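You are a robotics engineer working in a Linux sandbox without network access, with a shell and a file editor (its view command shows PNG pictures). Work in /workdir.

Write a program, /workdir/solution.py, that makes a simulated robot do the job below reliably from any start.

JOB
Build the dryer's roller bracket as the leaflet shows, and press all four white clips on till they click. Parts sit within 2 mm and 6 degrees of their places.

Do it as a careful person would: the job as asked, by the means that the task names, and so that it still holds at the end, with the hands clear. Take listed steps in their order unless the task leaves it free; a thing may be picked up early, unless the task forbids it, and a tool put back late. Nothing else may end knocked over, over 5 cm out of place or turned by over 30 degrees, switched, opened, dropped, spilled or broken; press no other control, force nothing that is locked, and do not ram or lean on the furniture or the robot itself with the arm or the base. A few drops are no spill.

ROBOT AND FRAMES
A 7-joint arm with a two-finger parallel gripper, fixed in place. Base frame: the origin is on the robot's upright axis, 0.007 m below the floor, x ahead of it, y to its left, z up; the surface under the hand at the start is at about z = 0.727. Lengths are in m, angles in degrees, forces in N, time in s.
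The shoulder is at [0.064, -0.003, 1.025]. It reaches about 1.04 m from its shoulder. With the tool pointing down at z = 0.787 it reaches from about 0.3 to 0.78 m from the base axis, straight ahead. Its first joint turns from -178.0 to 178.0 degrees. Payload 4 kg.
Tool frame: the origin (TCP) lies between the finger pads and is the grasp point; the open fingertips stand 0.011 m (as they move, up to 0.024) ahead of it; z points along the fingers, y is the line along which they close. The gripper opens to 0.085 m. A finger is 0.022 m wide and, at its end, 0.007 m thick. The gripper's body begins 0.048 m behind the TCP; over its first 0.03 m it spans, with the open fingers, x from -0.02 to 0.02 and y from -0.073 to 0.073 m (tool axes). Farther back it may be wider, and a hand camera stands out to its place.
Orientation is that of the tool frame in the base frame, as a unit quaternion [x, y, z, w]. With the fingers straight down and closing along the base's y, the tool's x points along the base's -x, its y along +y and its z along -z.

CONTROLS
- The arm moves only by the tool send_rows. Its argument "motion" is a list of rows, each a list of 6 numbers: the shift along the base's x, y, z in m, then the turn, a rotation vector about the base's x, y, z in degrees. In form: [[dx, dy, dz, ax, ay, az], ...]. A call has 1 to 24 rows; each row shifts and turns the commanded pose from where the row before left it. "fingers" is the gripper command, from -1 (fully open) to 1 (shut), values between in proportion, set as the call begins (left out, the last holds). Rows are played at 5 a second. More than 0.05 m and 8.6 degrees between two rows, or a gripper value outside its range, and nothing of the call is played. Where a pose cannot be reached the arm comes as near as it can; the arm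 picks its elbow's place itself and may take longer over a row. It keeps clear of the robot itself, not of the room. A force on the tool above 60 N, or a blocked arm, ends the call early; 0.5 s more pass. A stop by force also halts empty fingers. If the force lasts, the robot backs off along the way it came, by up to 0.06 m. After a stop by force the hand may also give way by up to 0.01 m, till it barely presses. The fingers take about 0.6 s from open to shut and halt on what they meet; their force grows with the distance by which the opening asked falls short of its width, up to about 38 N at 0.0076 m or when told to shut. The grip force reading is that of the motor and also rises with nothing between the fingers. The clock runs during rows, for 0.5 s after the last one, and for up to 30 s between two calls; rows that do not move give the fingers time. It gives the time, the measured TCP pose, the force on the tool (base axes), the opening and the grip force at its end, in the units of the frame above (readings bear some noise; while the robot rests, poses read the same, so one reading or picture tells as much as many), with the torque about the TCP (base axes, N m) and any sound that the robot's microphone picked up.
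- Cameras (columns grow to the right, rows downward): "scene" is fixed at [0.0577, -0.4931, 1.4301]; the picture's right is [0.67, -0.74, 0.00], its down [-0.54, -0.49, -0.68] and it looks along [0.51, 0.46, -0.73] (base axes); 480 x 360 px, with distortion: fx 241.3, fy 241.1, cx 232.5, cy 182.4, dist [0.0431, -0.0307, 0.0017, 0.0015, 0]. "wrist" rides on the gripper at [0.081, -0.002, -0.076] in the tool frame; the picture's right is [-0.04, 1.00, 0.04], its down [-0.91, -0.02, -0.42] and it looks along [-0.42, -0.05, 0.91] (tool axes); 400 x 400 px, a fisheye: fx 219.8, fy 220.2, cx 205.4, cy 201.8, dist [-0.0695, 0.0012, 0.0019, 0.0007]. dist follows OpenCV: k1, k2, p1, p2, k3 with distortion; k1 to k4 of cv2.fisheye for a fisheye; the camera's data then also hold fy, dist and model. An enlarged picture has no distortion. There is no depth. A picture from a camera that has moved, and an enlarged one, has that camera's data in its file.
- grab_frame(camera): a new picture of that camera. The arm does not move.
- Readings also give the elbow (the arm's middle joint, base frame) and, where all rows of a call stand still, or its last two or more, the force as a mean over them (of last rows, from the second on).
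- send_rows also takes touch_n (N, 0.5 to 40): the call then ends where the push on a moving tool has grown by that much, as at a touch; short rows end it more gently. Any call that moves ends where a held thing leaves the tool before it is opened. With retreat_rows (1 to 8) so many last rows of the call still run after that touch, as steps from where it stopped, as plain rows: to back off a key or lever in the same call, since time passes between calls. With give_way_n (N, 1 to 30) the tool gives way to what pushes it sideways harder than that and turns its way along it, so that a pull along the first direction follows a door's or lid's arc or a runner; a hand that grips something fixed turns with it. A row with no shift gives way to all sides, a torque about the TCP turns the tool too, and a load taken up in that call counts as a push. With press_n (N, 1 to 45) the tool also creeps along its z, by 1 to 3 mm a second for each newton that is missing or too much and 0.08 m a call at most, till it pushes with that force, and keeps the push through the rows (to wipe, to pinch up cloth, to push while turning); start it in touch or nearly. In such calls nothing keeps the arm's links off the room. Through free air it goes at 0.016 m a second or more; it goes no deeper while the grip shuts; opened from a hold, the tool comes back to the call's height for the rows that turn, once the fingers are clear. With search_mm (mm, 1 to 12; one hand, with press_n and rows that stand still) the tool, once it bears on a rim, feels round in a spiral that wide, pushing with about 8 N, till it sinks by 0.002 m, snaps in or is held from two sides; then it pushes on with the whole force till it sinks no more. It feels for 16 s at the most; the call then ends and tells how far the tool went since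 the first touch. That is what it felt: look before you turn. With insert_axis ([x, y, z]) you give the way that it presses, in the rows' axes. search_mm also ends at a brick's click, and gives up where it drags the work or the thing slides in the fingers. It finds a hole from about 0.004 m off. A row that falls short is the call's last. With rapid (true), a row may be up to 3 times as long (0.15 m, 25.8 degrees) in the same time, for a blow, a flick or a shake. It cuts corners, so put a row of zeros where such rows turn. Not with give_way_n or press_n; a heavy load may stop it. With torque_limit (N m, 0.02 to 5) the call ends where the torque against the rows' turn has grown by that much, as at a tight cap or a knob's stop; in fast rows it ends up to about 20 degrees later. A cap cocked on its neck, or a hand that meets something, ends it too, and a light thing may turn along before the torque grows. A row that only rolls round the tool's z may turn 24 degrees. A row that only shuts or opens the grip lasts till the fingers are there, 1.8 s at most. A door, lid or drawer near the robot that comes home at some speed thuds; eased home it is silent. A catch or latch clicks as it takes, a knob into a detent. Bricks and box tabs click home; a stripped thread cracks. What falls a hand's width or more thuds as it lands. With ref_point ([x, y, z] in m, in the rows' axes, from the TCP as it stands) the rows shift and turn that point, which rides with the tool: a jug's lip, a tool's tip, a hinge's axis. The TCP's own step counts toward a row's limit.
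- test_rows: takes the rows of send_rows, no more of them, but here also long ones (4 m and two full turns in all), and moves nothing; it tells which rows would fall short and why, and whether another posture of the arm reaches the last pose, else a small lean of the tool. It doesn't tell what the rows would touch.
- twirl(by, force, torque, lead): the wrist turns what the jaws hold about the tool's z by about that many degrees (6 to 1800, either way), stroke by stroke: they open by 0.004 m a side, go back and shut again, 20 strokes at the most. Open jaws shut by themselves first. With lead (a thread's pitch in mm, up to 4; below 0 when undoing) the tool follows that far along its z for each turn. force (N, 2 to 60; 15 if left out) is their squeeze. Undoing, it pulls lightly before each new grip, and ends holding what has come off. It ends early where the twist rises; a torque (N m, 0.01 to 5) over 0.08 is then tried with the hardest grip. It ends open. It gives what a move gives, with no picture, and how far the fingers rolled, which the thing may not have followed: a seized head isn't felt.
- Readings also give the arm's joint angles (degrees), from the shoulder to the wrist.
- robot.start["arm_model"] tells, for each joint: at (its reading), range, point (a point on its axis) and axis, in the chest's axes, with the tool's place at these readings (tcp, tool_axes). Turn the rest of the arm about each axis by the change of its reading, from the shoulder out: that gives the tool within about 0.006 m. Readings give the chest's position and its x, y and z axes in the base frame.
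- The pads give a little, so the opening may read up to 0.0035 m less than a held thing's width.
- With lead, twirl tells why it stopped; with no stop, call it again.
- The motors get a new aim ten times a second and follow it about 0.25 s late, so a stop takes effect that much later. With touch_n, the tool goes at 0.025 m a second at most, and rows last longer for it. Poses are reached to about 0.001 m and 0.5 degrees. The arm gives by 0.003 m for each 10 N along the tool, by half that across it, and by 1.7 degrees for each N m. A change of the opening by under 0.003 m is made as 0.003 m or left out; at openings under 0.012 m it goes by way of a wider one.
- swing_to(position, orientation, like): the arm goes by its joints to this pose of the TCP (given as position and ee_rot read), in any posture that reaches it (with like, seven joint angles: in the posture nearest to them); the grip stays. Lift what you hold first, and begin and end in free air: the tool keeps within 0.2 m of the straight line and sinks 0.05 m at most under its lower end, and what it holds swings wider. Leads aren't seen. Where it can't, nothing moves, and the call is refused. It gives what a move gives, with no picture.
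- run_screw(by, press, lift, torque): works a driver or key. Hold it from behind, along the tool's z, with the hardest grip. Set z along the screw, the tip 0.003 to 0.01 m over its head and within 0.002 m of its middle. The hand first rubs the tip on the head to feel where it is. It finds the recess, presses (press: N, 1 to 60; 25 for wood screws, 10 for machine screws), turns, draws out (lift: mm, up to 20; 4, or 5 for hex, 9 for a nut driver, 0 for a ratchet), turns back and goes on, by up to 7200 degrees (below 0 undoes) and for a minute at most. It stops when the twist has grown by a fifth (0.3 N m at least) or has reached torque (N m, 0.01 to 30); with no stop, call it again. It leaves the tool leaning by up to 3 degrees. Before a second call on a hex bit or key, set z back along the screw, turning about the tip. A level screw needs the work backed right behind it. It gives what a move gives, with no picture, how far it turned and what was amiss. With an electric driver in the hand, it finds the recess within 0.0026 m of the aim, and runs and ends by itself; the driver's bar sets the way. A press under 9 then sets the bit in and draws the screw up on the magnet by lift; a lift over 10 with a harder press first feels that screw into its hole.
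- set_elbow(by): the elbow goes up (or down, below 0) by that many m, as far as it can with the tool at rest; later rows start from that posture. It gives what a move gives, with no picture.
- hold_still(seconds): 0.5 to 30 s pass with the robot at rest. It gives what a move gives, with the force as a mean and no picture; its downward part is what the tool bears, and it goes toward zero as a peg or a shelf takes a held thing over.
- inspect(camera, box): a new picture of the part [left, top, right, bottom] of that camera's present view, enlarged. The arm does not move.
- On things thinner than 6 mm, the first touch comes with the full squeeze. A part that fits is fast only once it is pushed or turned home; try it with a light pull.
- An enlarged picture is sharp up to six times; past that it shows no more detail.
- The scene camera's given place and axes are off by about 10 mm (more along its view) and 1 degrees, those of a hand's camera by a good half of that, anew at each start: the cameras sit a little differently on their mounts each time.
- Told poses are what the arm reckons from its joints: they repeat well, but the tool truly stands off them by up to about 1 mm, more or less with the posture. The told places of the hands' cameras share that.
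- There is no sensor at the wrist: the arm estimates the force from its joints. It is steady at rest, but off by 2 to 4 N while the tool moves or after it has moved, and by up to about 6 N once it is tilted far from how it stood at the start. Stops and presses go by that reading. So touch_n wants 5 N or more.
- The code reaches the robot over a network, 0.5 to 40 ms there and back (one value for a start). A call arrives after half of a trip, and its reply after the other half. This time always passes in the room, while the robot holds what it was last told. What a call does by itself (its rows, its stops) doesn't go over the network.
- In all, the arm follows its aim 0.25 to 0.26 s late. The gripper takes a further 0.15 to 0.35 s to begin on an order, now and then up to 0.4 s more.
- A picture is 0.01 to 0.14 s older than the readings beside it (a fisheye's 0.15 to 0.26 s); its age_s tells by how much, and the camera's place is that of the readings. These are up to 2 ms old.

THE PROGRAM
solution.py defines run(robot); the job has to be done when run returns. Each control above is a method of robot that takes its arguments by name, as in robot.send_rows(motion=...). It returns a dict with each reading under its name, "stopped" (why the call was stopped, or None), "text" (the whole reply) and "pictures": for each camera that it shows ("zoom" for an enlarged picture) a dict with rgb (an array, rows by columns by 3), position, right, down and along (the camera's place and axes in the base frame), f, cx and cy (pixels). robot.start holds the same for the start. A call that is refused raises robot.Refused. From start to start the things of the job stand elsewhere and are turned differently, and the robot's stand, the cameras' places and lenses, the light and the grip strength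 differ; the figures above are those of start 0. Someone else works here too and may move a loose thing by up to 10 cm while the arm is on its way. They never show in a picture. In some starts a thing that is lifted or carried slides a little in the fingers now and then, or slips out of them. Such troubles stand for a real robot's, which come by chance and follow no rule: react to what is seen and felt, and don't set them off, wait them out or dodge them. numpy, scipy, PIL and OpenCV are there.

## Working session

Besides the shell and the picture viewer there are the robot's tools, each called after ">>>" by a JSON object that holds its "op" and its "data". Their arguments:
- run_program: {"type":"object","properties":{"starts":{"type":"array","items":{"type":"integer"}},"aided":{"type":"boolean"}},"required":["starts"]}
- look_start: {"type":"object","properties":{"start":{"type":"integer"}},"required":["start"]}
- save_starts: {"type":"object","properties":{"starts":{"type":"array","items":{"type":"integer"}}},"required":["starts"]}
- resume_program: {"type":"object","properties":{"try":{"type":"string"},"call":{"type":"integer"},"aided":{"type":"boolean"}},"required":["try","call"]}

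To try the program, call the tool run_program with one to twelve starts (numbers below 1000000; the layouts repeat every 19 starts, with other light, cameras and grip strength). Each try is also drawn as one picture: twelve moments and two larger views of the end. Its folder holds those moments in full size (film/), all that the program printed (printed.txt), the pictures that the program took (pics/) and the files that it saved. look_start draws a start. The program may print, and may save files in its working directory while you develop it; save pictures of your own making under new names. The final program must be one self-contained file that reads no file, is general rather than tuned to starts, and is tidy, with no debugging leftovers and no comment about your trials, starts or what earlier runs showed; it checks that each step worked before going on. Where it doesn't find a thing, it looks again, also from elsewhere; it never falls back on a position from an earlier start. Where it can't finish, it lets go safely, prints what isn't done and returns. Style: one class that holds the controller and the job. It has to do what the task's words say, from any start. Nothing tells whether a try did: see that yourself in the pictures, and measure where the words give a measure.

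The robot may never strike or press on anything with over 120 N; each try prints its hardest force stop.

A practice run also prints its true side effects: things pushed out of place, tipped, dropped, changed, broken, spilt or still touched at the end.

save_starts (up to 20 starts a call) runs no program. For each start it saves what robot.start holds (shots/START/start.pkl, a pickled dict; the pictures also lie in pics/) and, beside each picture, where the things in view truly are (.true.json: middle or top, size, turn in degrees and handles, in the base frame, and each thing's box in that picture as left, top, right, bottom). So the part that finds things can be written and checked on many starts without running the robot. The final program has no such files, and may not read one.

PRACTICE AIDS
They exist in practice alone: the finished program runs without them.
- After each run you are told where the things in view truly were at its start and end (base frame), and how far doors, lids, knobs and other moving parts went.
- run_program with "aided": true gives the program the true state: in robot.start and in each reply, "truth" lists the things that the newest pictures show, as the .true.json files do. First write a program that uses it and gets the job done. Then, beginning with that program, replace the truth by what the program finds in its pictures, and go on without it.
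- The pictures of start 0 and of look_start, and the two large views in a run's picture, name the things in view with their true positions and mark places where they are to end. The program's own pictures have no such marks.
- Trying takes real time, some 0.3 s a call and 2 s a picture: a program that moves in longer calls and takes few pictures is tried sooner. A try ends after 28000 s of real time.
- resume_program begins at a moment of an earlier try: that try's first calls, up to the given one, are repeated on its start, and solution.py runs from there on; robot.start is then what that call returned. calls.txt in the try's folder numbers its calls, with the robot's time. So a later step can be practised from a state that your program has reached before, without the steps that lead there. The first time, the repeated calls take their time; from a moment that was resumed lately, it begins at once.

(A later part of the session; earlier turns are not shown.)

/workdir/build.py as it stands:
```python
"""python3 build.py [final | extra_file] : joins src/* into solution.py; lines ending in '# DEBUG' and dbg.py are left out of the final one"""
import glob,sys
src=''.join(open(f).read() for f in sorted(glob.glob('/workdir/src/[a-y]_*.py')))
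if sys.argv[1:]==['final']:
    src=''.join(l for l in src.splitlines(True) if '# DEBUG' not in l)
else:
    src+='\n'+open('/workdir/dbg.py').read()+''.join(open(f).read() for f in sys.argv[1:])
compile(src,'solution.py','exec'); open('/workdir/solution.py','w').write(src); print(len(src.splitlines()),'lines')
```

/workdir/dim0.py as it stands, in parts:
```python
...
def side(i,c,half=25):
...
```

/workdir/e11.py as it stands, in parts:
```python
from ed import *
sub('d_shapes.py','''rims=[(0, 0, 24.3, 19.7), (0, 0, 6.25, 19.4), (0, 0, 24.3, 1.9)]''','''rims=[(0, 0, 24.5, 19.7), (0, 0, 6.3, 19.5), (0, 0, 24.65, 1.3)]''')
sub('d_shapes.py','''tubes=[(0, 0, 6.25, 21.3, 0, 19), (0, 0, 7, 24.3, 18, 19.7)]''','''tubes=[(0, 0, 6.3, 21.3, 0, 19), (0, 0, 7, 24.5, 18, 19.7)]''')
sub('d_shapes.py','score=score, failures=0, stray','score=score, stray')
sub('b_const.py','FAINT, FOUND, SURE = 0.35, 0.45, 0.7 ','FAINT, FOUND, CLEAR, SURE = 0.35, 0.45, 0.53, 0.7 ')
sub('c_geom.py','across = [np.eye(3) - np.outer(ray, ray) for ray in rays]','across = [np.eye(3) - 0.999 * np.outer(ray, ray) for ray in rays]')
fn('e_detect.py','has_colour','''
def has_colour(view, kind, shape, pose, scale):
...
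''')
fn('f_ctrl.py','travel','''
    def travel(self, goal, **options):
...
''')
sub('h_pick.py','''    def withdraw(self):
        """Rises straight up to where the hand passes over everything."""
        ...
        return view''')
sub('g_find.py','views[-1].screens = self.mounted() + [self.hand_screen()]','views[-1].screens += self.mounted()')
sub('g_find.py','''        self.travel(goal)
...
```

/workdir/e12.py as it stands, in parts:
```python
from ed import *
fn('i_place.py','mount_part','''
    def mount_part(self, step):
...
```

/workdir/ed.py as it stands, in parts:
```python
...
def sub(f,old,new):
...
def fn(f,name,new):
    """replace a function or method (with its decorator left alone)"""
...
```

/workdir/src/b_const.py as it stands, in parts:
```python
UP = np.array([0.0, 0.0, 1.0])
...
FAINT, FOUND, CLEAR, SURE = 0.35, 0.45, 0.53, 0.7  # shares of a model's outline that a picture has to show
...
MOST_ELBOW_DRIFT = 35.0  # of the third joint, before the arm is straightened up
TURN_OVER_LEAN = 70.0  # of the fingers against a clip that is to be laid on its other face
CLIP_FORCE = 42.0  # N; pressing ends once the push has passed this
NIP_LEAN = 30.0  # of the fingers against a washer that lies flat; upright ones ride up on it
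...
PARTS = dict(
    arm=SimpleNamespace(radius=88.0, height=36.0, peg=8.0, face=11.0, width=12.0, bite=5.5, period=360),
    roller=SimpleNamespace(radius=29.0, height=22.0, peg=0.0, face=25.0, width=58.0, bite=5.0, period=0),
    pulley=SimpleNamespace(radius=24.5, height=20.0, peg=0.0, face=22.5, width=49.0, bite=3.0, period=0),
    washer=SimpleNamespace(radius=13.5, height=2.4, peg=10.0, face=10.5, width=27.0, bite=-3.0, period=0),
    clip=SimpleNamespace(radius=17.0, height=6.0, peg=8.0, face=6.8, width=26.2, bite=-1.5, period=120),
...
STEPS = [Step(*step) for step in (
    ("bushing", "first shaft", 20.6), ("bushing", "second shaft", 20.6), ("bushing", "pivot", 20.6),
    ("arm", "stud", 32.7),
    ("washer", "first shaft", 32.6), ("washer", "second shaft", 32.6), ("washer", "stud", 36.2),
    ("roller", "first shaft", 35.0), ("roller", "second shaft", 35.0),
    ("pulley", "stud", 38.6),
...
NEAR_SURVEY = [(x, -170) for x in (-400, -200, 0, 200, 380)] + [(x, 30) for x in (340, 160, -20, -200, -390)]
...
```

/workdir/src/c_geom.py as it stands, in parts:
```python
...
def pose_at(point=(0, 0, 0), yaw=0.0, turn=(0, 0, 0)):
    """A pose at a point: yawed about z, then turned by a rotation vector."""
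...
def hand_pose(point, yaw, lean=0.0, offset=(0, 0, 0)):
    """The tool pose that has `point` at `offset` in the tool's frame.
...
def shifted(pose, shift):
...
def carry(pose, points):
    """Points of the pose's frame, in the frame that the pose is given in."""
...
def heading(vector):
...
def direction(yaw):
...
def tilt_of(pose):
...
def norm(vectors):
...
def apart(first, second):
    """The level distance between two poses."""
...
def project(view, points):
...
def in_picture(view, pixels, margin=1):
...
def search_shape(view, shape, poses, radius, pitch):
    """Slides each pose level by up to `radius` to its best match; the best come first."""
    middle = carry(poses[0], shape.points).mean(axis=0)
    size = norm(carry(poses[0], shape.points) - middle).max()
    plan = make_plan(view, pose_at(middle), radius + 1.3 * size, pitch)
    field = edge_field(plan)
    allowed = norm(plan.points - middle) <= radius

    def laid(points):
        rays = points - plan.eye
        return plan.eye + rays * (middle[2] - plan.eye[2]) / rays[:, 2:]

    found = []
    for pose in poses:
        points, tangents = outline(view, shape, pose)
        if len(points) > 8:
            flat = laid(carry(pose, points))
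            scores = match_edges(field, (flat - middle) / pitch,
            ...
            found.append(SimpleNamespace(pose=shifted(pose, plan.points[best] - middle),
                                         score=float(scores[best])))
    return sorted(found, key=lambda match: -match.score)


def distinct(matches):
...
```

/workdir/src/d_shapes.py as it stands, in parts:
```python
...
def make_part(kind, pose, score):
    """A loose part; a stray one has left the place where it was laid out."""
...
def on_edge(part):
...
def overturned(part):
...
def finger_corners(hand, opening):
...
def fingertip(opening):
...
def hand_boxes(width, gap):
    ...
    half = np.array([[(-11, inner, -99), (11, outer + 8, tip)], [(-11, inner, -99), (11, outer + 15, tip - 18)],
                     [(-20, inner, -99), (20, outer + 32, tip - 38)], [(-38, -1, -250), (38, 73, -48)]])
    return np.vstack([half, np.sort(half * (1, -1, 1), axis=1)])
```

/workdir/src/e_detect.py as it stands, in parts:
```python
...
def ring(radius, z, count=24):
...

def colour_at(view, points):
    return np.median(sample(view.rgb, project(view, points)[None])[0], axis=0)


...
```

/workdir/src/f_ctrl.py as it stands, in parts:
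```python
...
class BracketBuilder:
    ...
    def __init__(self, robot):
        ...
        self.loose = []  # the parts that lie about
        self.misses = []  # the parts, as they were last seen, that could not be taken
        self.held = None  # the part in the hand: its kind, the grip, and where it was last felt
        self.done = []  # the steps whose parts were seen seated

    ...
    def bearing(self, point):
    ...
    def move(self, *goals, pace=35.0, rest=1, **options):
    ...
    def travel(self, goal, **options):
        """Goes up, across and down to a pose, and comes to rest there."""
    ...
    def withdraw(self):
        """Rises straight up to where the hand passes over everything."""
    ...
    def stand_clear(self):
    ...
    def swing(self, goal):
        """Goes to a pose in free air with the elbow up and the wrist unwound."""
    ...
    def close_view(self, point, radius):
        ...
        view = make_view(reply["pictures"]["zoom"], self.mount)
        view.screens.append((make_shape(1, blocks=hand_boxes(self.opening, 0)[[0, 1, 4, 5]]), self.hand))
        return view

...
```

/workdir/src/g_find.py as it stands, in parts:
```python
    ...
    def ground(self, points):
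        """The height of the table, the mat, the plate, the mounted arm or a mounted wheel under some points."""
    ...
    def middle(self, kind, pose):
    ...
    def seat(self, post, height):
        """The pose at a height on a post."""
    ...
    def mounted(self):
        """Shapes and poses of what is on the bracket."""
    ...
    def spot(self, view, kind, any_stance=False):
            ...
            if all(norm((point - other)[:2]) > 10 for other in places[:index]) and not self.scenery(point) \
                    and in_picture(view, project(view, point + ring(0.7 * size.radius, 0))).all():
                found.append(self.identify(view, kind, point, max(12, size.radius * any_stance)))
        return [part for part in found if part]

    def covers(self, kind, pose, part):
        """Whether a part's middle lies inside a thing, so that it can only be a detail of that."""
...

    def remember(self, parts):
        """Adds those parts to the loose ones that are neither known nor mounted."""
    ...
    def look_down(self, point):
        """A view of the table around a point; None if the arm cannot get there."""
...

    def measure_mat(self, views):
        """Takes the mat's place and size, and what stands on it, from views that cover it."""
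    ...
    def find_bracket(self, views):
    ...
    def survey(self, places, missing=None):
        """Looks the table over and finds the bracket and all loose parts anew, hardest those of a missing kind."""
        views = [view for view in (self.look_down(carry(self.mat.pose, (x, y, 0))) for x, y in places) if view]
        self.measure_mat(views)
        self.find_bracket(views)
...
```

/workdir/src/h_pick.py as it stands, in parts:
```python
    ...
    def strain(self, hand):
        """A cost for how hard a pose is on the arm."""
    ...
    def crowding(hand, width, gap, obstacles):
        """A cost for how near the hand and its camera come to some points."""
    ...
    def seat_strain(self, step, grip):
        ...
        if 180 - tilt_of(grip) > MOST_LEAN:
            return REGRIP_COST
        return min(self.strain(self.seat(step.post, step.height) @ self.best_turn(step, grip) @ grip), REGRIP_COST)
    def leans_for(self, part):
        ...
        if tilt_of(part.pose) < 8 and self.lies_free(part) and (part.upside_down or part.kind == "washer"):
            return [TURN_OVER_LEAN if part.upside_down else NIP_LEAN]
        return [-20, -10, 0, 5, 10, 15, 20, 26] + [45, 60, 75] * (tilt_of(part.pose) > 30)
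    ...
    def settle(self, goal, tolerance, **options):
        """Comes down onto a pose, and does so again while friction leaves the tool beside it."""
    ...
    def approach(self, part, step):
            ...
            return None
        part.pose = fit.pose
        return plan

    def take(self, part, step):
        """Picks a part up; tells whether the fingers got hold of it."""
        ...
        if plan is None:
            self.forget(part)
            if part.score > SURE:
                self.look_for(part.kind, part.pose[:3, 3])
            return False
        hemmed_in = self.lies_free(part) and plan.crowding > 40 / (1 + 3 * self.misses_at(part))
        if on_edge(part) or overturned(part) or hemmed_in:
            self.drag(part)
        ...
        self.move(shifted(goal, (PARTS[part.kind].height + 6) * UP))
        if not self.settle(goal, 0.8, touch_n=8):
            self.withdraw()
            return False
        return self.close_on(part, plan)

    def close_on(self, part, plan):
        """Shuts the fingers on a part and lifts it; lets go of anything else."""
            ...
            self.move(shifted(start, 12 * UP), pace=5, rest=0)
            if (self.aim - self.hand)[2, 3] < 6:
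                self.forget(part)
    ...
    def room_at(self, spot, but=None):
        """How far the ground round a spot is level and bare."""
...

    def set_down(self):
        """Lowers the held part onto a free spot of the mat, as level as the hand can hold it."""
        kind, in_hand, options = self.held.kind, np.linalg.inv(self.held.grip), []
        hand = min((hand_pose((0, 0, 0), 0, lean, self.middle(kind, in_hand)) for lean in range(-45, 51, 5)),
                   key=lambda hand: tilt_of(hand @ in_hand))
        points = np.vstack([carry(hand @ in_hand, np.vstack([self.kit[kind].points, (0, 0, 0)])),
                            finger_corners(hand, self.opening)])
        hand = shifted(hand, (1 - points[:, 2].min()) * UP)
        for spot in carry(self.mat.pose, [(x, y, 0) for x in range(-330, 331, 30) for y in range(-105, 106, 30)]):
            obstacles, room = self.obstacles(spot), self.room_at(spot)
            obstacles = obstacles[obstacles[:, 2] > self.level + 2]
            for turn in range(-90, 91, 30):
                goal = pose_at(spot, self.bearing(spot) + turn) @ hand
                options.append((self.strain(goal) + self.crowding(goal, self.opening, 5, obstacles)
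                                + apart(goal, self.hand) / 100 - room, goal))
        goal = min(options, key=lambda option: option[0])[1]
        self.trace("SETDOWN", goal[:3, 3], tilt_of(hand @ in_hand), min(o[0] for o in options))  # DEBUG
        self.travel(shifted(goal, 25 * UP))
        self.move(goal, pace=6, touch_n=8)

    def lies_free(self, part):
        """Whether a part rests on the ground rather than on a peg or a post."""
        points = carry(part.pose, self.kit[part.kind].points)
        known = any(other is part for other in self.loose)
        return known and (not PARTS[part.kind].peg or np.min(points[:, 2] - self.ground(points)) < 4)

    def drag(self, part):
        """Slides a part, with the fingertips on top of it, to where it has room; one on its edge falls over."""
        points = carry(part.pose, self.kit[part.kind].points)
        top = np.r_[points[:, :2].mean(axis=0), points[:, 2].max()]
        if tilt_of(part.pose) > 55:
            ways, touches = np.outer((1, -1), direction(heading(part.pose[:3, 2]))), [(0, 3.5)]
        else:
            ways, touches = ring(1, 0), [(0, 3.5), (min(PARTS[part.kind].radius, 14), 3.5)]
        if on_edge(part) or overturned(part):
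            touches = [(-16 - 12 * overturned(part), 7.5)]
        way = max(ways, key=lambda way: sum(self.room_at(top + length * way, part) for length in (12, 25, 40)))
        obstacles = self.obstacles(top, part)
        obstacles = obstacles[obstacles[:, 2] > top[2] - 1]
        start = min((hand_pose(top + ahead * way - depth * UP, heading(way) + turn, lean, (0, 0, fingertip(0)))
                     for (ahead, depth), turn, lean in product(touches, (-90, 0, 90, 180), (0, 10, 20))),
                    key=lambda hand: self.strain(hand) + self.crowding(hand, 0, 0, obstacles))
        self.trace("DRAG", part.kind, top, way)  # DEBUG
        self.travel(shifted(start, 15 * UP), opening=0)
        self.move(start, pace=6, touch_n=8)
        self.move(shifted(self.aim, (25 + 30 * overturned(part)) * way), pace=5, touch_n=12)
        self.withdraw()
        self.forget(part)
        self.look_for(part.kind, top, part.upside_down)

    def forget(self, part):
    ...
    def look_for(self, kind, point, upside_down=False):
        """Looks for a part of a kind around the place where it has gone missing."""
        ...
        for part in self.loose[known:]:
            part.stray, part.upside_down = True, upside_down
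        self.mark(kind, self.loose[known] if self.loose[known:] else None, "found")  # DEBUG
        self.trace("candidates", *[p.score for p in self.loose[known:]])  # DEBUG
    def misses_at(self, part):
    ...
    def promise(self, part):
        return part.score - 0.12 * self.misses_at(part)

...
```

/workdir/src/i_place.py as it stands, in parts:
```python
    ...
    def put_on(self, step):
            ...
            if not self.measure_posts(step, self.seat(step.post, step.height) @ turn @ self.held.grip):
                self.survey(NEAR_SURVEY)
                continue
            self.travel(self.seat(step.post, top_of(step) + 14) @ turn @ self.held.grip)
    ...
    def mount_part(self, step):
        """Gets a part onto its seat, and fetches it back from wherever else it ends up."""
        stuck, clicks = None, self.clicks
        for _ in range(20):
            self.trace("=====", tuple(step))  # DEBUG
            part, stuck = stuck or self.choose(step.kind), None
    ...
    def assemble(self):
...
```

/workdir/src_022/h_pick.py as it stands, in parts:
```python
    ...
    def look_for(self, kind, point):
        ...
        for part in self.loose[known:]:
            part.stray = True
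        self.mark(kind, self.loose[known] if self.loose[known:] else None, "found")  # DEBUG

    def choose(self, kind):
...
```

>>> {"op": "resume_program", "data": {"try": "016_start12", "call": 799}}

```text
start 12: the program ran to its end; ended at 1465 s after 133 calls; force stops 0; side effects: dr clip1 was dropped, not set down; picture: runs/032_start12/film.png
truly, at the start (base frame, m): dryer roller bracket middle [0.741, -0.016, 0.771], turned -99.0 degrees; bronze bushing middle [0.651, 0.237, 0.743], turned -131.0 degrees; red fiber washer middle [0.599, 0.23, 0.748], turned -98.0 degrees; black drum roller middle [0.592, 0.421, 0.746], turned 2.0 degrees; red fiber washer middle [0.604, 0.291, 0.748], turned 85.0 degrees; bronze bushing middle [0.654, 0.015, 0.743], turned 72.0 degrees; red fiber washer middle [0.552, -0.175, 0.748], turned -92.0 degrees; black drum roller middle [0.596, -0.314, 0.747], turned 28.0 degrees; red fiber washer middle [0.544, -0.236, 0.748], turned -102.0 degrees; bronze bushing middle [0.543, 0.176, 0.731], turned 17.0 degrees; idler arm middle [0.581, 0.026, 0.762], turned 91.0 degrees; red fiber washer middle [0.592, 0.162, 0.748], turned 91.0 degrees; yellow idler pulley middle [0.517, 0.039, 0.735], turned 154.0 degrees; white retaining clip middle [0.671, 0.28, 0.747], turned -122.0 degrees; white retaining clip middle [0.61, -0.242, 0.747], turned -95.0 degrees; white retaining clip middle [0.609, 0.359, 0.747], turned -67.0 degrees
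truly, at the end (base frame, m): dryer roller bracket middle [0.743, -0.016, 0.771], turned -99.0 degrees; black drum roller middle [0.724, -0.133, 0.782], turned -53.0 degrees; red fiber washer middle [0.762, 0.101, 0.794], turned -85.0 degrees; black drum roller middle [0.762, 0.1, 0.782], turned 42.0 degrees; idler arm middle [0.73, -0.017, 0.786], turned -100.0 degrees; yellow idler pulley middle [0.728, -0.033, 0.785], turned 173.0 degrees; white retaining clip middle [0.766, 0.1, 0.799], turned -99.0 degrees; white retaining clip middle [0.619, -0.151, 0.75], turned -13.0 degrees; white retaining clip middle [0.738, 0.033, 0.776], turned -39.0 degrees; dryer parts board middle [0.686, 0.014, 0.739], turned -97.0 degrees
55 corner at 115.4 F 1.1 [ 33.  80.  32.   2.   1.  96. -87.] [-0.13, -0.19, -0.09]
62 corner at 158.2 F 2.4 [  44.   84.   54.    2.    1.  117. -104.] [0.21, 0.04, -0.31]
66 corner at 150.9 F 0.3 [  45.   87.   58.    2.    2.  118. -104.] [0.07, -0.1, -0.17]
70 corner at 172.6 F 1.3 [  48.   86.   62.    6.    2.  119. -103.] [0.21, -0.08, -0.19]
76 corner at 170.1 F -0.7 [  49.   88.   65.    6.    3.  119. -103.] [0.11, -0.13, -0.34]
-40 corner at 177.3 F 1.4 [ 31.  72.  76.   2. -55. 112.  76.] [-0.1, -0.33, -0.16]
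-46 corner at 144.9 F -2.5 [ 38.  80.   4.   2.  37. 113.  74.] [-0.05, -0.18, -0.1]
-52 corner at 135.1 F -1.4 [ 41.  83.  20.   2.  27. 112.  73.] [0.13, -0.18, -0.13]
-58 corner at 145.0 F 2.2 [ 41.  83.  13.   1.  36. 112.  74.] [0.03, -0.14, -0.19]
built 1458
```

```bash
cd /workdir && cat > j.py <<'E'
def job(b):
    b.aim = b.hand; b.done = STEPS[:14]
    for xy, leans in (((530, 450), (55, 62, 66, 70, 76)), ((430, 150), (-40, -46, -52, -58, -64))):
        spot = np.r_[xy, b.level]; spot[2] = b.ground(spot); yaw = b.bearing(spot)
        b.stand_clear(); b.swing(hand_pose(spot + 200 * UP, yaw, 0))
        for lean in leans:
            goal = hand_pose(spot, yaw, lean, (-11 * np.sign(lean), 0, fingertip(26)))
            b.travel(shifted(goal, 30 * UP), opening=26); f = b.reading['ft_force'][2]; b.move(shifted(goal, -8 * UP), pace=3, touch_n=7)
            print(lean, 'corner at %.1f' % (b.hand - goal)[2, 3], 'F %.1f' % (b.reading['ft_force'][2] - f), b.reading['wrist_torque'])
            b.move(shifted(goal, 50 * UP))
E
python3 res.py 016_start12 799 j.py | tail -1
```

```text
checkpoints [46, 86, 126, 166, 215, 255, 298, 338, 378, 418, 458, 499, 554, 610, 666, 799] using 799
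```

>>> {"op": "resume_program", "data": {"try": "016_start12", "call": 799}}

```text
start 12: the program ran to its end; ended at 1304 s after 41 calls; force stops 0; side effects: dr clip1 was dropped, not set down; picture: runs/033_start12/film.png
truly, at the start (base frame, m): dryer roller bracket middle [0.741, -0.016, 0.771], turned -99.0 degrees; bronze bushing middle [0.651, 0.237, 0.743], turned -131.0 degrees; red fiber washer middle [0.599, 0.23, 0.748], turned -98.0 degrees; black drum roller middle [0.592, 0.421, 0.746], turned 2.0 degrees; red fiber washer middle [0.604, 0.291, 0.748], turned 85.0 degrees; bronze bushing middle [0.654, 0.015, 0.743], turned 72.0 degrees; red fiber washer middle [0.552, -0.175, 0.748], turned -92.0 degrees; black drum roller middle [0.596, -0.314, 0.747], turned 28.0 degrees; red fiber washer middle [0.544, -0.236, 0.748], turned -102.0 degrees; bronze bushing middle [0.543, 0.176, 0.731], turned 17.0 degrees; idler arm middle [0.581, 0.026, 0.762], turned 91.0 degrees; red fiber washer middle [0.592, 0.162, 0.748], turned 91.0 degrees; yellow idler pulley middle [0.517, 0.039, 0.735], turned 154.0 degrees; white retaining clip middle [0.671, 0.28, 0.747], turned -122.0 degrees; white retaining clip middle [0.61, -0.242, 0.747], turned -95.0 degrees; white retaining clip middle [0.609, 0.359, 0.747], turned -67.0 degrees
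truly, at the end (base frame, m): dryer roller bracket middle [0.743, -0.016, 0.771], turned -99.0 degrees; idler arm middle [0.73, -0.017, 0.786], turned -100.0 degrees; white retaining clip middle [0.738, 0.033, 0.776], turned -39.0 degrees; dryer parts board middle [0.686, 0.014, 0.739], turned -97.0 degrees
55 corner at 0.2 F -0.8 [-0.15, -0.11, -0.56]
62 corner at 0.7 F 2.5 [-0.14, -0.18, -0.36]
66 corner at 0.7 F 2.1 [-0.28, 0.0, -0.51]
70 corner at 2.8 F 0.2 [-0.09, 0.14, -0.28]
76 corner at 15.0 F 0.2 [-0.08, 0.17, -0.58]
-40 corner at 0.4 F 3.3 [0.1, -0.08, -0.33]
-46 corner at 0.5 F 0.0 [0.29, -0.28, -0.33]
-52 corner at 3.8 F -1.3 [0.1, -0.01, -0.49]
-58 corner at 18.4 F 0.0 [0.3, -0.26, -0.83]
-64 corner at 42.6 F 0.4 [0.24, -0.09, -0.71]
built 1302
```

```bash
cd /workdir && cat > t2.py <<'E'
import re,glob,numpy as np
D=[]
for f in glob.glob('runs/02[1-8]_*/moves.txt')+glob.glob('runs/030*/moves.txt'):
    L=open(f).read().split('\n'); F=lambda l: float(re.search(r'F \[.*?, .*?, (.*?)\]',l)[1])
    for i,l in enumerate(L[:-3]):
        if ' close_on<take' in l and 'fingers' in l and ' close_on<take' in L[i+1] and 'fingers' not in L[i+1] and 'settle' in L[i-1]:
            j=i-1
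            while 'settle' in L[j]: j-=1
            D.append((F(L[i+1]),F(L[i+1])-F(L[j]),F(L[i+2]),f[5:17],l.split()[0],float(re.search(r'op (\S+)',l)[1])))
A=np.array([d[:3] for d in D]); print(len(A),np.percentile(A,[0,1,5,50,95,100],axis=0).round(1).tolist()); print(sorted(D)[:7]); print(sorted(D,key=lambda d:d[1])[:6])
E
python3 t2.py
```

```text
265 [[-10.6, -10.4, -12.3], [-3.4, -4.6, -3.3], [-2.7, -3.2, -2.2], [-0.4, -1.2, -0.2], [1.2, 0.6, 1.7], [2.4, 2.5, 2.8]]
[(-10.6, -10.4, -3.7, '030_start12/', '136', 25.3), (-10.3, -9.4, -12.3, '030_start12/', '147', 25.3), (-3.5, -2.9, -3.3, '021_start16/', '128', 10.8), (-3.4, -2.7, -2.7, '021_start257', '296', 45.6), (-3.4, -2.5, -0.4, '021_start16/', '410', 24.5), (-3.3, -4.8, -2.2, '021_start16/', '53', 19.1), (-3.3, -3.0999999999999996, -1.4, '024_start17/', '193', 11.2)]
[(-10.6, -10.4, -3.7, '030_start12/', '136', 25.3), (-10.3, -9.4, -12.3, '030_start12/', '147', 25.3), (-3.3, -4.8, -2.2, '021_start16/', '53', 19.1), (-0.9, -4.5, -0.2, '022_start204', '131', 11.2), (-1.2, -4.3, -0.1, '021_start247', '130', 11.6), (0.3, -4.1000000000000005, 2.1, '022_start204', '165', 24.9)]
```

```bash
cd /workdir && python3 - <<'E'
from ed import *
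sub('b_const.py','TURN_OVER_LEAN = 70.0  # of the fingers against a clip that is to be laid on its other face\n','LEAN_RANGE = (-49, 67)  # of fingers that touch the ground; beyond it the camera or the body would\n')
sub('b_const.py','REGRIP_COST','MOST_LOAD = 7.0  # N; what pulls harder when lifted is no loose part\nREGRIP_COST')
sub('h_pick.py','[TURN_OVER_LEAN if','[LEAN_RANGE[1] if')
sub('d_shapes.py','''[(-20, inner, -99), (20, outer + 32, tip - 38)], [(-38, -1, -250), (38, 73, -48)]])''','''[(-20, inner, -99), (20, outer + 32, tip - 38)], [(-20, -1, -99), (20, 73, -48)],
                     [(-50, -1, -250), (50, 55, -84)]])''')
sub('f_ctrl.py','[[0, 1, 4, 5]]','[[0, 1, 5, 6]]')
sub('c_geom.py','''                                         score=float(scores[best])))
''','''                                         score=float(scores[best])))
        else:
            found.append(SimpleNamespace(pose=pose, score=0.0))
''')
sub('g_find.py','''        return [part for part in found if part]
''','''        return [part for part in found if part and shows(view, self.middle(kind, part.pose), 0.7 * size.radius)]
''')
sub('g_find.py','''and in_picture(view, project(view, point + ring(0.7 * size.radius, 0))).all():''','''and shows(view, point, 0.7 * size.radius):''')
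sub('e_detect.py','''def colour_at(''','''def shows(view, point, radius):
    return in_picture(view, project(view, point + ring(radius, 0))).all()


def colour_at(''')
fn('g_find.py','remember','''
    def is_mounted(self, part):
        return any(self.covers(kind, self.seat(post, height), part) for kind, post, height in self.done)

    def is_loose(self, part):
        return any(other is part for other in self.loose)

    def remember(self, parts):
        """Adds those parts to the loose ones that are neither known nor mounted."""
        for part in sorted(parts, key=lambda part: (part.kind != "arm", -part.score)):
            if not self.is_mounted(part) and not any(self.covers(other.kind, other.pose, part) for other in self.loose):
                self.loose.append(part)
''')
sub('h_pick.py','''        known = any(other is part for other in self.loose)
        return known and (''','''        return self.is_loose(part) and (''')
sub('h_pick.py','''        part.pose = fit.pose
        return plan
''','''        part.pose = fit.pose
        return None if self.is_loose(part) and self.is_mounted(part) else plan
''')
sub('h_pick.py','''        if not self.settle(goal, 0.8, touch_n=8):
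            self.withdraw()
            return False
        return self.close_on(part, plan)''','''        unloaded = self.reading["ft_force"][2]
        if not self.settle(goal, 0.8, touch_n=8):
            self.withdraw()
            return False
        return self.close_on(part, plan, unloaded)''')
sub('h_pick.py','def close_on(self, part, plan):','def close_on(self, part, plan, unloaded):')
sub('h_pick.py','if (self.aim - self.hand)[2, 3] < 6:','if (self.aim - self.hand)[2, 3] < 6 and unloaded - self.reading["ft_force"][2] < MOST_LOAD:')
fn('h_pick.py','set_down','''
    def set_down(self):
        """Lowers the held part onto a free spot of the mat.

        It is held as nearly upright as the hand allows; if it would not fall upright from
        there, it is laid upside down, with room to take it from the side.
        """
        kind, in_hand, options = self.held.kind, np.linalg.inv(self.held.grip), []
        hand = min((hand_pose((0, 0, 0), 0, lean, self.middle(kind, in_hand)) for lean in range(*LEAN_RANGE)),
                   key=lambda hand: min(tilt_of(hand @ in_hand), 270 - tilt_of(hand @ in_hand)))
        points = np.vstack([carry(hand @ in_hand, np.vstack([self.kit[kind].points, (0, 0, 0)])),
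                            finger_corners(hand, self.opening)])
        hands = [shifted(hand, (1 - points[:, 2].min()) * UP)]
        if tilt_of(hand @ in_hand) > 135:
            hands.append(hand_pose(12 * UP, 0, LEAN_RANGE[1], (0, 0, 13)))
        for spot in carry(self.mat.pose, [(x, y, 0) for x in range(-330, 331, 30) for y in range(-105, 106, 30)]):
            obstacles, room = self.obstacles(spot), self.room_at(spot)
            obstacles = obstacles[obstacles[:, 2] > self.level + 2]
            for turn in range(-90, 91, 30):
                goals = [pose_at(spot, self.bearing(spot) + turn) @ hand for hand in hands]
                cost = sum(self.strain(goal) + self.crowding(goal, self.opening, 5, obstacles) for goal in goals)
                options.append((cost + apart(goals[0], self.hand) / 100 - room, goals[0]))
        goal = min(options, key=lambda option: option[0])[1]
        self.trace("SETDOWN", goal[:3, 3], tilt_of(hand @ in_hand), min(o[0] for o in options))  # DEBUG
        self.travel(shifted(goal, 25 * UP))
        self.move(goal, pace=6, touch_n=8)
''')
sub('g_find.py','''    def measure_mat(''','''    def views_of(self, places):
        return [view for view in (self.look_down(carry(self.mat.pose, (x, y, 0))) for x, y in places) if view]

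    def measure_mat(''')
sub('g_find.py','''views = [view for view in (self.look_down(carry(self.mat.pose, (x, y, 0))) for x, y in places) if view]
        self.measure_mat''','''views = self.views_of(places)
        self.measure_mat''')
sub('i_place.py','''                self.survey(NEAR_SURVEY)
                continue''','''                self.find_bracket(self.views_of(NEAR_SURVEY))
                continue''')
E
cat > j.py <<'E'
def job(b):
    b.aim = b.hand; b.done = STEPS[:14]; step = STEPS[14]
    fake = make_part('clip', b.seat(step.post, step.height), .99); b.loose = [fake]; take = b.take
    def t(part, step):
        if part is fake: b.forget(fake); return False
        return take(part, step)
    b.take = t
    b.assemble()
E
python3 res.py 016_start12 799 j.py | tail -1
```

```text
checkpoints [46, 86, 126, 166, 215, 255, 298, 338, 378, 418, 458, 499, 554, 610, 666, 799] using 799
```

>>> {"op": "resume_program", "data": {"try": "016_start12", "call": 799}}

```text
start 12: the program crashed; ended at 2436 s after 426 calls; force stops 0; side effects: dr clip1 was dropped, not set down; picture: runs/034_start12/film.png
truly, at the start (base frame, m): dryer roller bracket middle [0.741, -0.016, 0.771], turned -99.0 degrees; bronze bushing middle [0.651, 0.237, 0.743], turned -131.0 degrees; red fiber washer middle [0.599, 0.23, 0.748], turned -98.0 degrees; black drum roller middle [0.592, 0.421, 0.746], turned 2.0 degrees; red fiber washer middle [0.604, 0.291, 0.748], turned 85.0 degrees; bronze bushing middle [0.654, 0.015, 0.743], turned 72.0 degrees; red fiber washer middle [0.552, -0.175, 0.748], turned -92.0 degrees; black drum roller middle [0.596, -0.314, 0.747], turned 28.0 degrees; red fiber washer middle [0.544, -0.236, 0.748],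 turned -102.0 degrees; bronze bushing middle [0.543, 0.176, 0.731], turned 17.0 degrees; idler arm middle [0.581, 0.026, 0.762], turned 91.0 degrees; red fiber washer middle [0.592, 0.162, 0.748], turned 91.0 degrees; yellow idler pulley middle [0.517, 0.039, 0.735], turned 154.0 degrees; white retaining clip middle [0.671, 0.28, 0.747], turned -122.0 degrees; white retaining clip middle [0.61, -0.242, 0.747], turned -95.0 degrees; white retaining clip middle [0.609, 0.359, 0.747], turned -67.0 degrees
truly, at the end (base frame, m): dryer roller bracket middle [0.744, -0.016, 0.771], turned -99.0 degrees; bronze bushing middle [0.724, -0.133, 0.763], turned -49.0 degrees; red fiber washer middle [0.724, -0.132, 0.794], turned -162.0 degrees; black drum roller middle [0.725, -0.132, 0.782], turned -53.0 degrees; bronze bushing middle [0.74, 0.036, 0.763], turned 106.0 degrees; red fiber washer middle [0.763, 0.101, 0.794], turned -85.0 degrees; black drum roller middle [0.763, 0.1, 0.782], turned 42.0 degrees; bronze bushing middle [0.763, 0.1, 0.763], turned -63.0 degrees; idler arm middle [0.731, -0.016, 0.786], turned -100.0 degrees; yellow idler pulley middle [0.728, -0.032, 0.785], turned 173.0 degrees; white retaining clip middle [0.766, 0.1, 0.799], turned -99.0 degrees; white retaining clip middle [0.616, -0.167, 0.74], turned -11.0 degrees; white retaining clip middle [0.739, 0.039, 0.776], turned 21.0 degrees; white retaining clip middle [0.723, -0.129, 0.799], turned 18.0 degrees; small red t-shirt middle [0.624, -0.479, 0.763], its own corners (two of the hem, then the upper outer ends) [[0.546, -0.474, 0.732], [0.607, -0.475, 0.731], [0.655, -0.574, 0.736], [0.564, -0.408, 0.731]], the middle of its top edge [0.713, -0.511, 0.732], 19% lying open
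15 RuntimeError('no loose clip was found')
Traceback (most recent call last):
  File "solution.py", line 1599, in run
    finally: dump(mount=b.mount, mat=b.mat, scale=b.scale, bracket=b.bracket, truth=robot.start.get('truth'), states=STATES)
             ~~~~^^^^^^^^^^^^^^^^^^^^^^^^^^^^^^^^^^^^^^^^^^^^^^^^^^^^^^^^^^^^^^^^^^^^^^^^^^^^^^^^^^^^^^^^^^^^^^^^^^^^^^^^^^^
  File "solution.py", line 1580, in dump
    def dump(**k): pickle.dump(dict(log=LOG, **k), open('log.pkl', 'wb'))
                   ~~~~~~~~~~~^^^^^^^^^^^^^^^^^^^^^^^^^^^^^^^^^^^^^^^^^^^
AttributeError: Can't get local object 'job.<locals>.t'
```

```bash
cd /workdir && python3 st.py '034_*'; grep -E "^\[" runs/034_start12/log.txt | grep -vE "press|turned|free|feel|lowered|post|====" | cut -c1-105 | sed -n 9,50p
```

```text
## 034_start12 3 steps; cli@0:U|cS|D|D|(89)D|D|cS|c cli@180:VE|D|VEF|VE|VEF|VEF|VVEF|E|VV :RuntimeError: no loose clip was found
[60 1305s p8] closed -0.08 34.7 [ 0.46 -0.    1.65] [-1.7, 2.5, 1.3]
[62 1307s p8] SETDOWN [ 669.53 -283.77  762.  ] 179.89 -24.6
[68 1326s p9] found clip 0.71 [ 667.29 -286.68  736.21] tilt 0.11
[68 1326s p9] candidates 0.71 0.55
[70 1344s p10] examine clip 0.83 [ 666.97 -286.69  736.92] tilt 0.11
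[72 1348s p11] hover clip 0.82 [0.   0.01 1.58] miss 0.04
[72 1348s p11] DRAG clip [ 666.97 -286.68  744.31] [1. 0. 0.]
[82 1365s p12] found clip 0.71 [ 667.61 -286.6   736.2 ] tilt 0.11
[82 1365s p12] candidates 0.71
[84 1384s p13] examine clip 0.83 [ 667.15 -286.49  736.73] tilt 0.16
[86 1388s p14] hover clip 0.82 [ 0.   -0.1   1.66] miss 0.21
[86 1388s p14] DRAG clip [ 667.17 -286.59  744.2 ] [1. 0. 0.]
[96 1406s p15] found clip 0.72 [ 668.19 -286.73  736.15] tilt 0.26
[96 1406s p15] candidates 0.72
[98 1429s p16] examine clip 0.49 [ 618.38 -154.07  747.15] tilt 89.91
[100 1437s p17] hover clip 0.49 [ 0.09 -0.2  -0.4 ] miss 0.40
[100 1437s p17] DRAG clip [ 619.27 -150.98  763.12] [-0.21 -0.98 -0.  ]
[106 1450s p18] found clip 0.7 [ 616.99 -163.86  735.95] tilt 0.22
[106 1450s p18] candidates 0.7
[108 1480s p19] examine clip 0.81 [ 616.64 -163.26  736.53] tilt 0.58
[110 1485s p20] hover clip 0.79 [ 0.02 -0.23  2.59] miss 0.38
[110 1485s p20] DRAG clip [ 616.6  -163.48  744.94] [-0.26  0.97  0.  ]
[116 1498s p21] found clip 0.68 [ 616.4  -163.71  736.36] tilt 0.28
[116 1498s p21] candidates 0.68
[118 1529s p22] examine clip 0.83 [ 667.89 -286.54  736.74] tilt 0.08
[120 1533s p23] hover clip 0.83 [ 0.01 -0.24  1.52] miss 0.50
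[120 1533s p23] plan 71.4 0.07 gap 8 lean 67.0 slack 268.63
[123 1537s p23] closed -0.08 38.8 [0.15 0.25 0.24] [-1.5, 0.6, -1.2]
[125 1540s p23] SETDOWN [682.23 213.48 761.97] 63.99 -25.64
[140 1588s p24] found clip 0.72 [682.65 202.6  736.05] tilt 0.18
[140 1588s p24] candidates 0.72
[142 1615s p25] examine clip 0.83 [682.69 202.45 736.79] tilt 0.61
[144 1618s p26] hover clip 0.82 [-0.04  0.02  0.62] miss 0.06
[144 1618s p26] plan 0.08 0.0 gap 8 lean 0.0 slack 78.45
[147 1622s p26] closed -0.08 35.1 [1.05 0.02 1.48] [-2.6, 2.6, 3.9]
[155 1633s p29] held clip 0.73 [ 0.87 -0.23 -0.01] [-0. -0. -0.]
[165 1649s p31] seated clip 0.79 [-0.13  0.05  0.95] miss 0.04
[180 1668s p33] seated clip 0.78 [ 0.1   0.01 -0.02] miss 0.20
[180 1668s p33] checkpoint 180
[203 1702s p43] mat 766.0 282.0 scale 319.69 319.45
[203 1702s p43] bracket [743.28 -15.76 736.98] -99.34 [0.4  0.56 0.4  0.56 0.32 0.43]
[203 1702s p43] loose c71 c63
```

```bash
cd /workdir && cat > t2.py <<'E'
import re,glob,numpy as np
for f in sorted(glob.glob('runs/0[23]*/log.txt')):
    L=open(f).read().split('\n'); out=[]
    M={l.split()[0]:l for l in open(f.replace('log.txt','moves.txt'))}
    for i,l in enumerate(L):
        if 'DRAG' in l and 'NONE' not in L[i+1]:
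            g=lambda l:np.array(re.findall(r'\] .*?\[(.*?)\]',l)[0].split(),float); c=int(l[1:].split()[0])
            F=[re.search(r'F (\[.*?\])',M[str(k)])[1] for k in range(c,c+9) if str(k) in M and M[str(k)].split()[1].startswith('drag')]
            out.append('%s %.0f %s'%(l.split()[4][:4],np.linalg.norm((g(l)-g(L[i+1]))[:2]),F[-1].split()[-1]))
    if out: print(f[5:17],out)
E
python3 t2.py
```

```text
022_start205 ['clip 156 0.1]']
024_start17/ ['wash 1 -0.4]', 'wash 23 4.3]', 'wash 23 4.6]', 'wash 21 -1.0]', 'wash 22 6.3]', 'wash 17 0.6]', 'wash 23 2.2]', 'wash 23 4.3]', 'wash 23 3.4]']
024_start205 ['bush 19 4.6]']
024_start239 ['bush 9 0.0]', 'bush 4 -0.8]']
034_start12/ ['clip 1 -0.3]', 'clip 1 -0.5]', 'clip 13 -0.9]', 'clip 0 1.8]', 'clip 1 0.9]']
```

```bash
cd /workdir && python3 - <<'E'
from ed import *
fn('h_pick.py','drag','''
    def drag(self, part):
        """Slides a part, with the fingertips on top of it, to where it has room; one on its edge is pushed over."""
        points = carry(part.pose, self.kit[part.kind].points)
        top = np.r_[points[:, :2].mean(axis=0), points[:, 2].max()]
        ways, leads = ring(1, 0), (0, min(PARTS[part.kind].radius, 14))
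        if tilt_of(part.pose) > 55:
            ways = np.outer((1, -1), direction(heading(part.pose[:3, 2])))
            leads = [-28 if overturned(part) else -16 if on_edge(part) else 0]
        way = max(ways, key=lambda way: sum(self.room_at(top + length * way, part) for length in (12, 25, 40)))
        obstacles = self.obstacles(top, part)
        obstacles = obstacles[obstacles[:, 2] > top[2] - 1]
        start = min((hand_pose(top + lead * way - 3.5 * UP, heading(way) + turn, lean, (0, 0, fingertip(0)))
                     for lead, turn, lean in product(leads, (-90, 0, 90, 180), (0, 10, 20))),
                    key=lambda hand: self.strain(hand) + self.crowding(hand, 0, 0, obstacles))
        self.trace("DRAG", part.kind, top, way)  # DEBUG
        self.travel(shifted(start, 15 * UP), opening=0)
        self.move(start, pace=6, touch_n=8)
        pressed = shifted(self.hand, -5 * UP)
        self.move(pressed, shifted(pressed, (25 + 30 * overturned(part)) * way), pace=5, touch_n=14)
        self.withdraw()
        self.forget(part)
        self.look_for(part.kind, top, part.upside_down)
''')
sub('h_pick.py','''            part.stray, part.upside_down = True, upside_down
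''','''            part.stray = True
            part.upside_down = upside_down and apart(part.pose, pose_at(point)) < 35
''')
fn('h_pick.py','misses_at','''
    def count_at(self, part, others):
        return sum(other.kind == part.kind and self.covers(other.kind, other.pose, part) for other in others)
''')
sub('h_pick.py','return part.score - 0.12 * self.misses_at(part)','return part.score - 0.03 * self.count_at(part, self.misses) - 0.12 * self.count_at(part, self.unseen)')
sub('h_pick.py','''hemmed_in = self.lies_free(part) and plan.crowding > 40 / (1 + 3 * self.misses_at(part))
''','''hemmed_in = self.lies_free(part) and plan.crowding > (40, 6, 50)[self.count_at(part, self.misses) % 3]
''')
sub('h_pick.py','''            self.forget(part)
            if part.score > SURE:''','''            self.forget(part)
            self.unseen.append(part)
            if part.score > SURE:''')
sub('f_ctrl.py','''        self.misses = []  # the parts, as they were last seen, that could not be taken
''','''        self.misses = []  # the parts that could not be taken in this step, once for each attempt
        self.unseen = []  # those of them that did not show from close
''')
sub('i_place.py','''        stuck, clicks = None, self.clicks
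''','''        stuck, clicks = None, self.clicks
        self.misses, self.unseen = [], []
''')
E
sed -i 's/if k not in (.robot., .reading., .hand., .kit., .done.)/if k not in ("robot", "reading", "hand", "kit", "done", "take")/' dbg.py
python3 - <<'E'
s=open('/workdir/x_drop.py').read()
s+='''
def _assemble(self):
    for step in STEPS[len(self.done):]:
        self.mount_part(step); self.done.append(step); self.checkpoint()
'''
E
python3 build.py x_drop.py
```

```text
1622 lines
```

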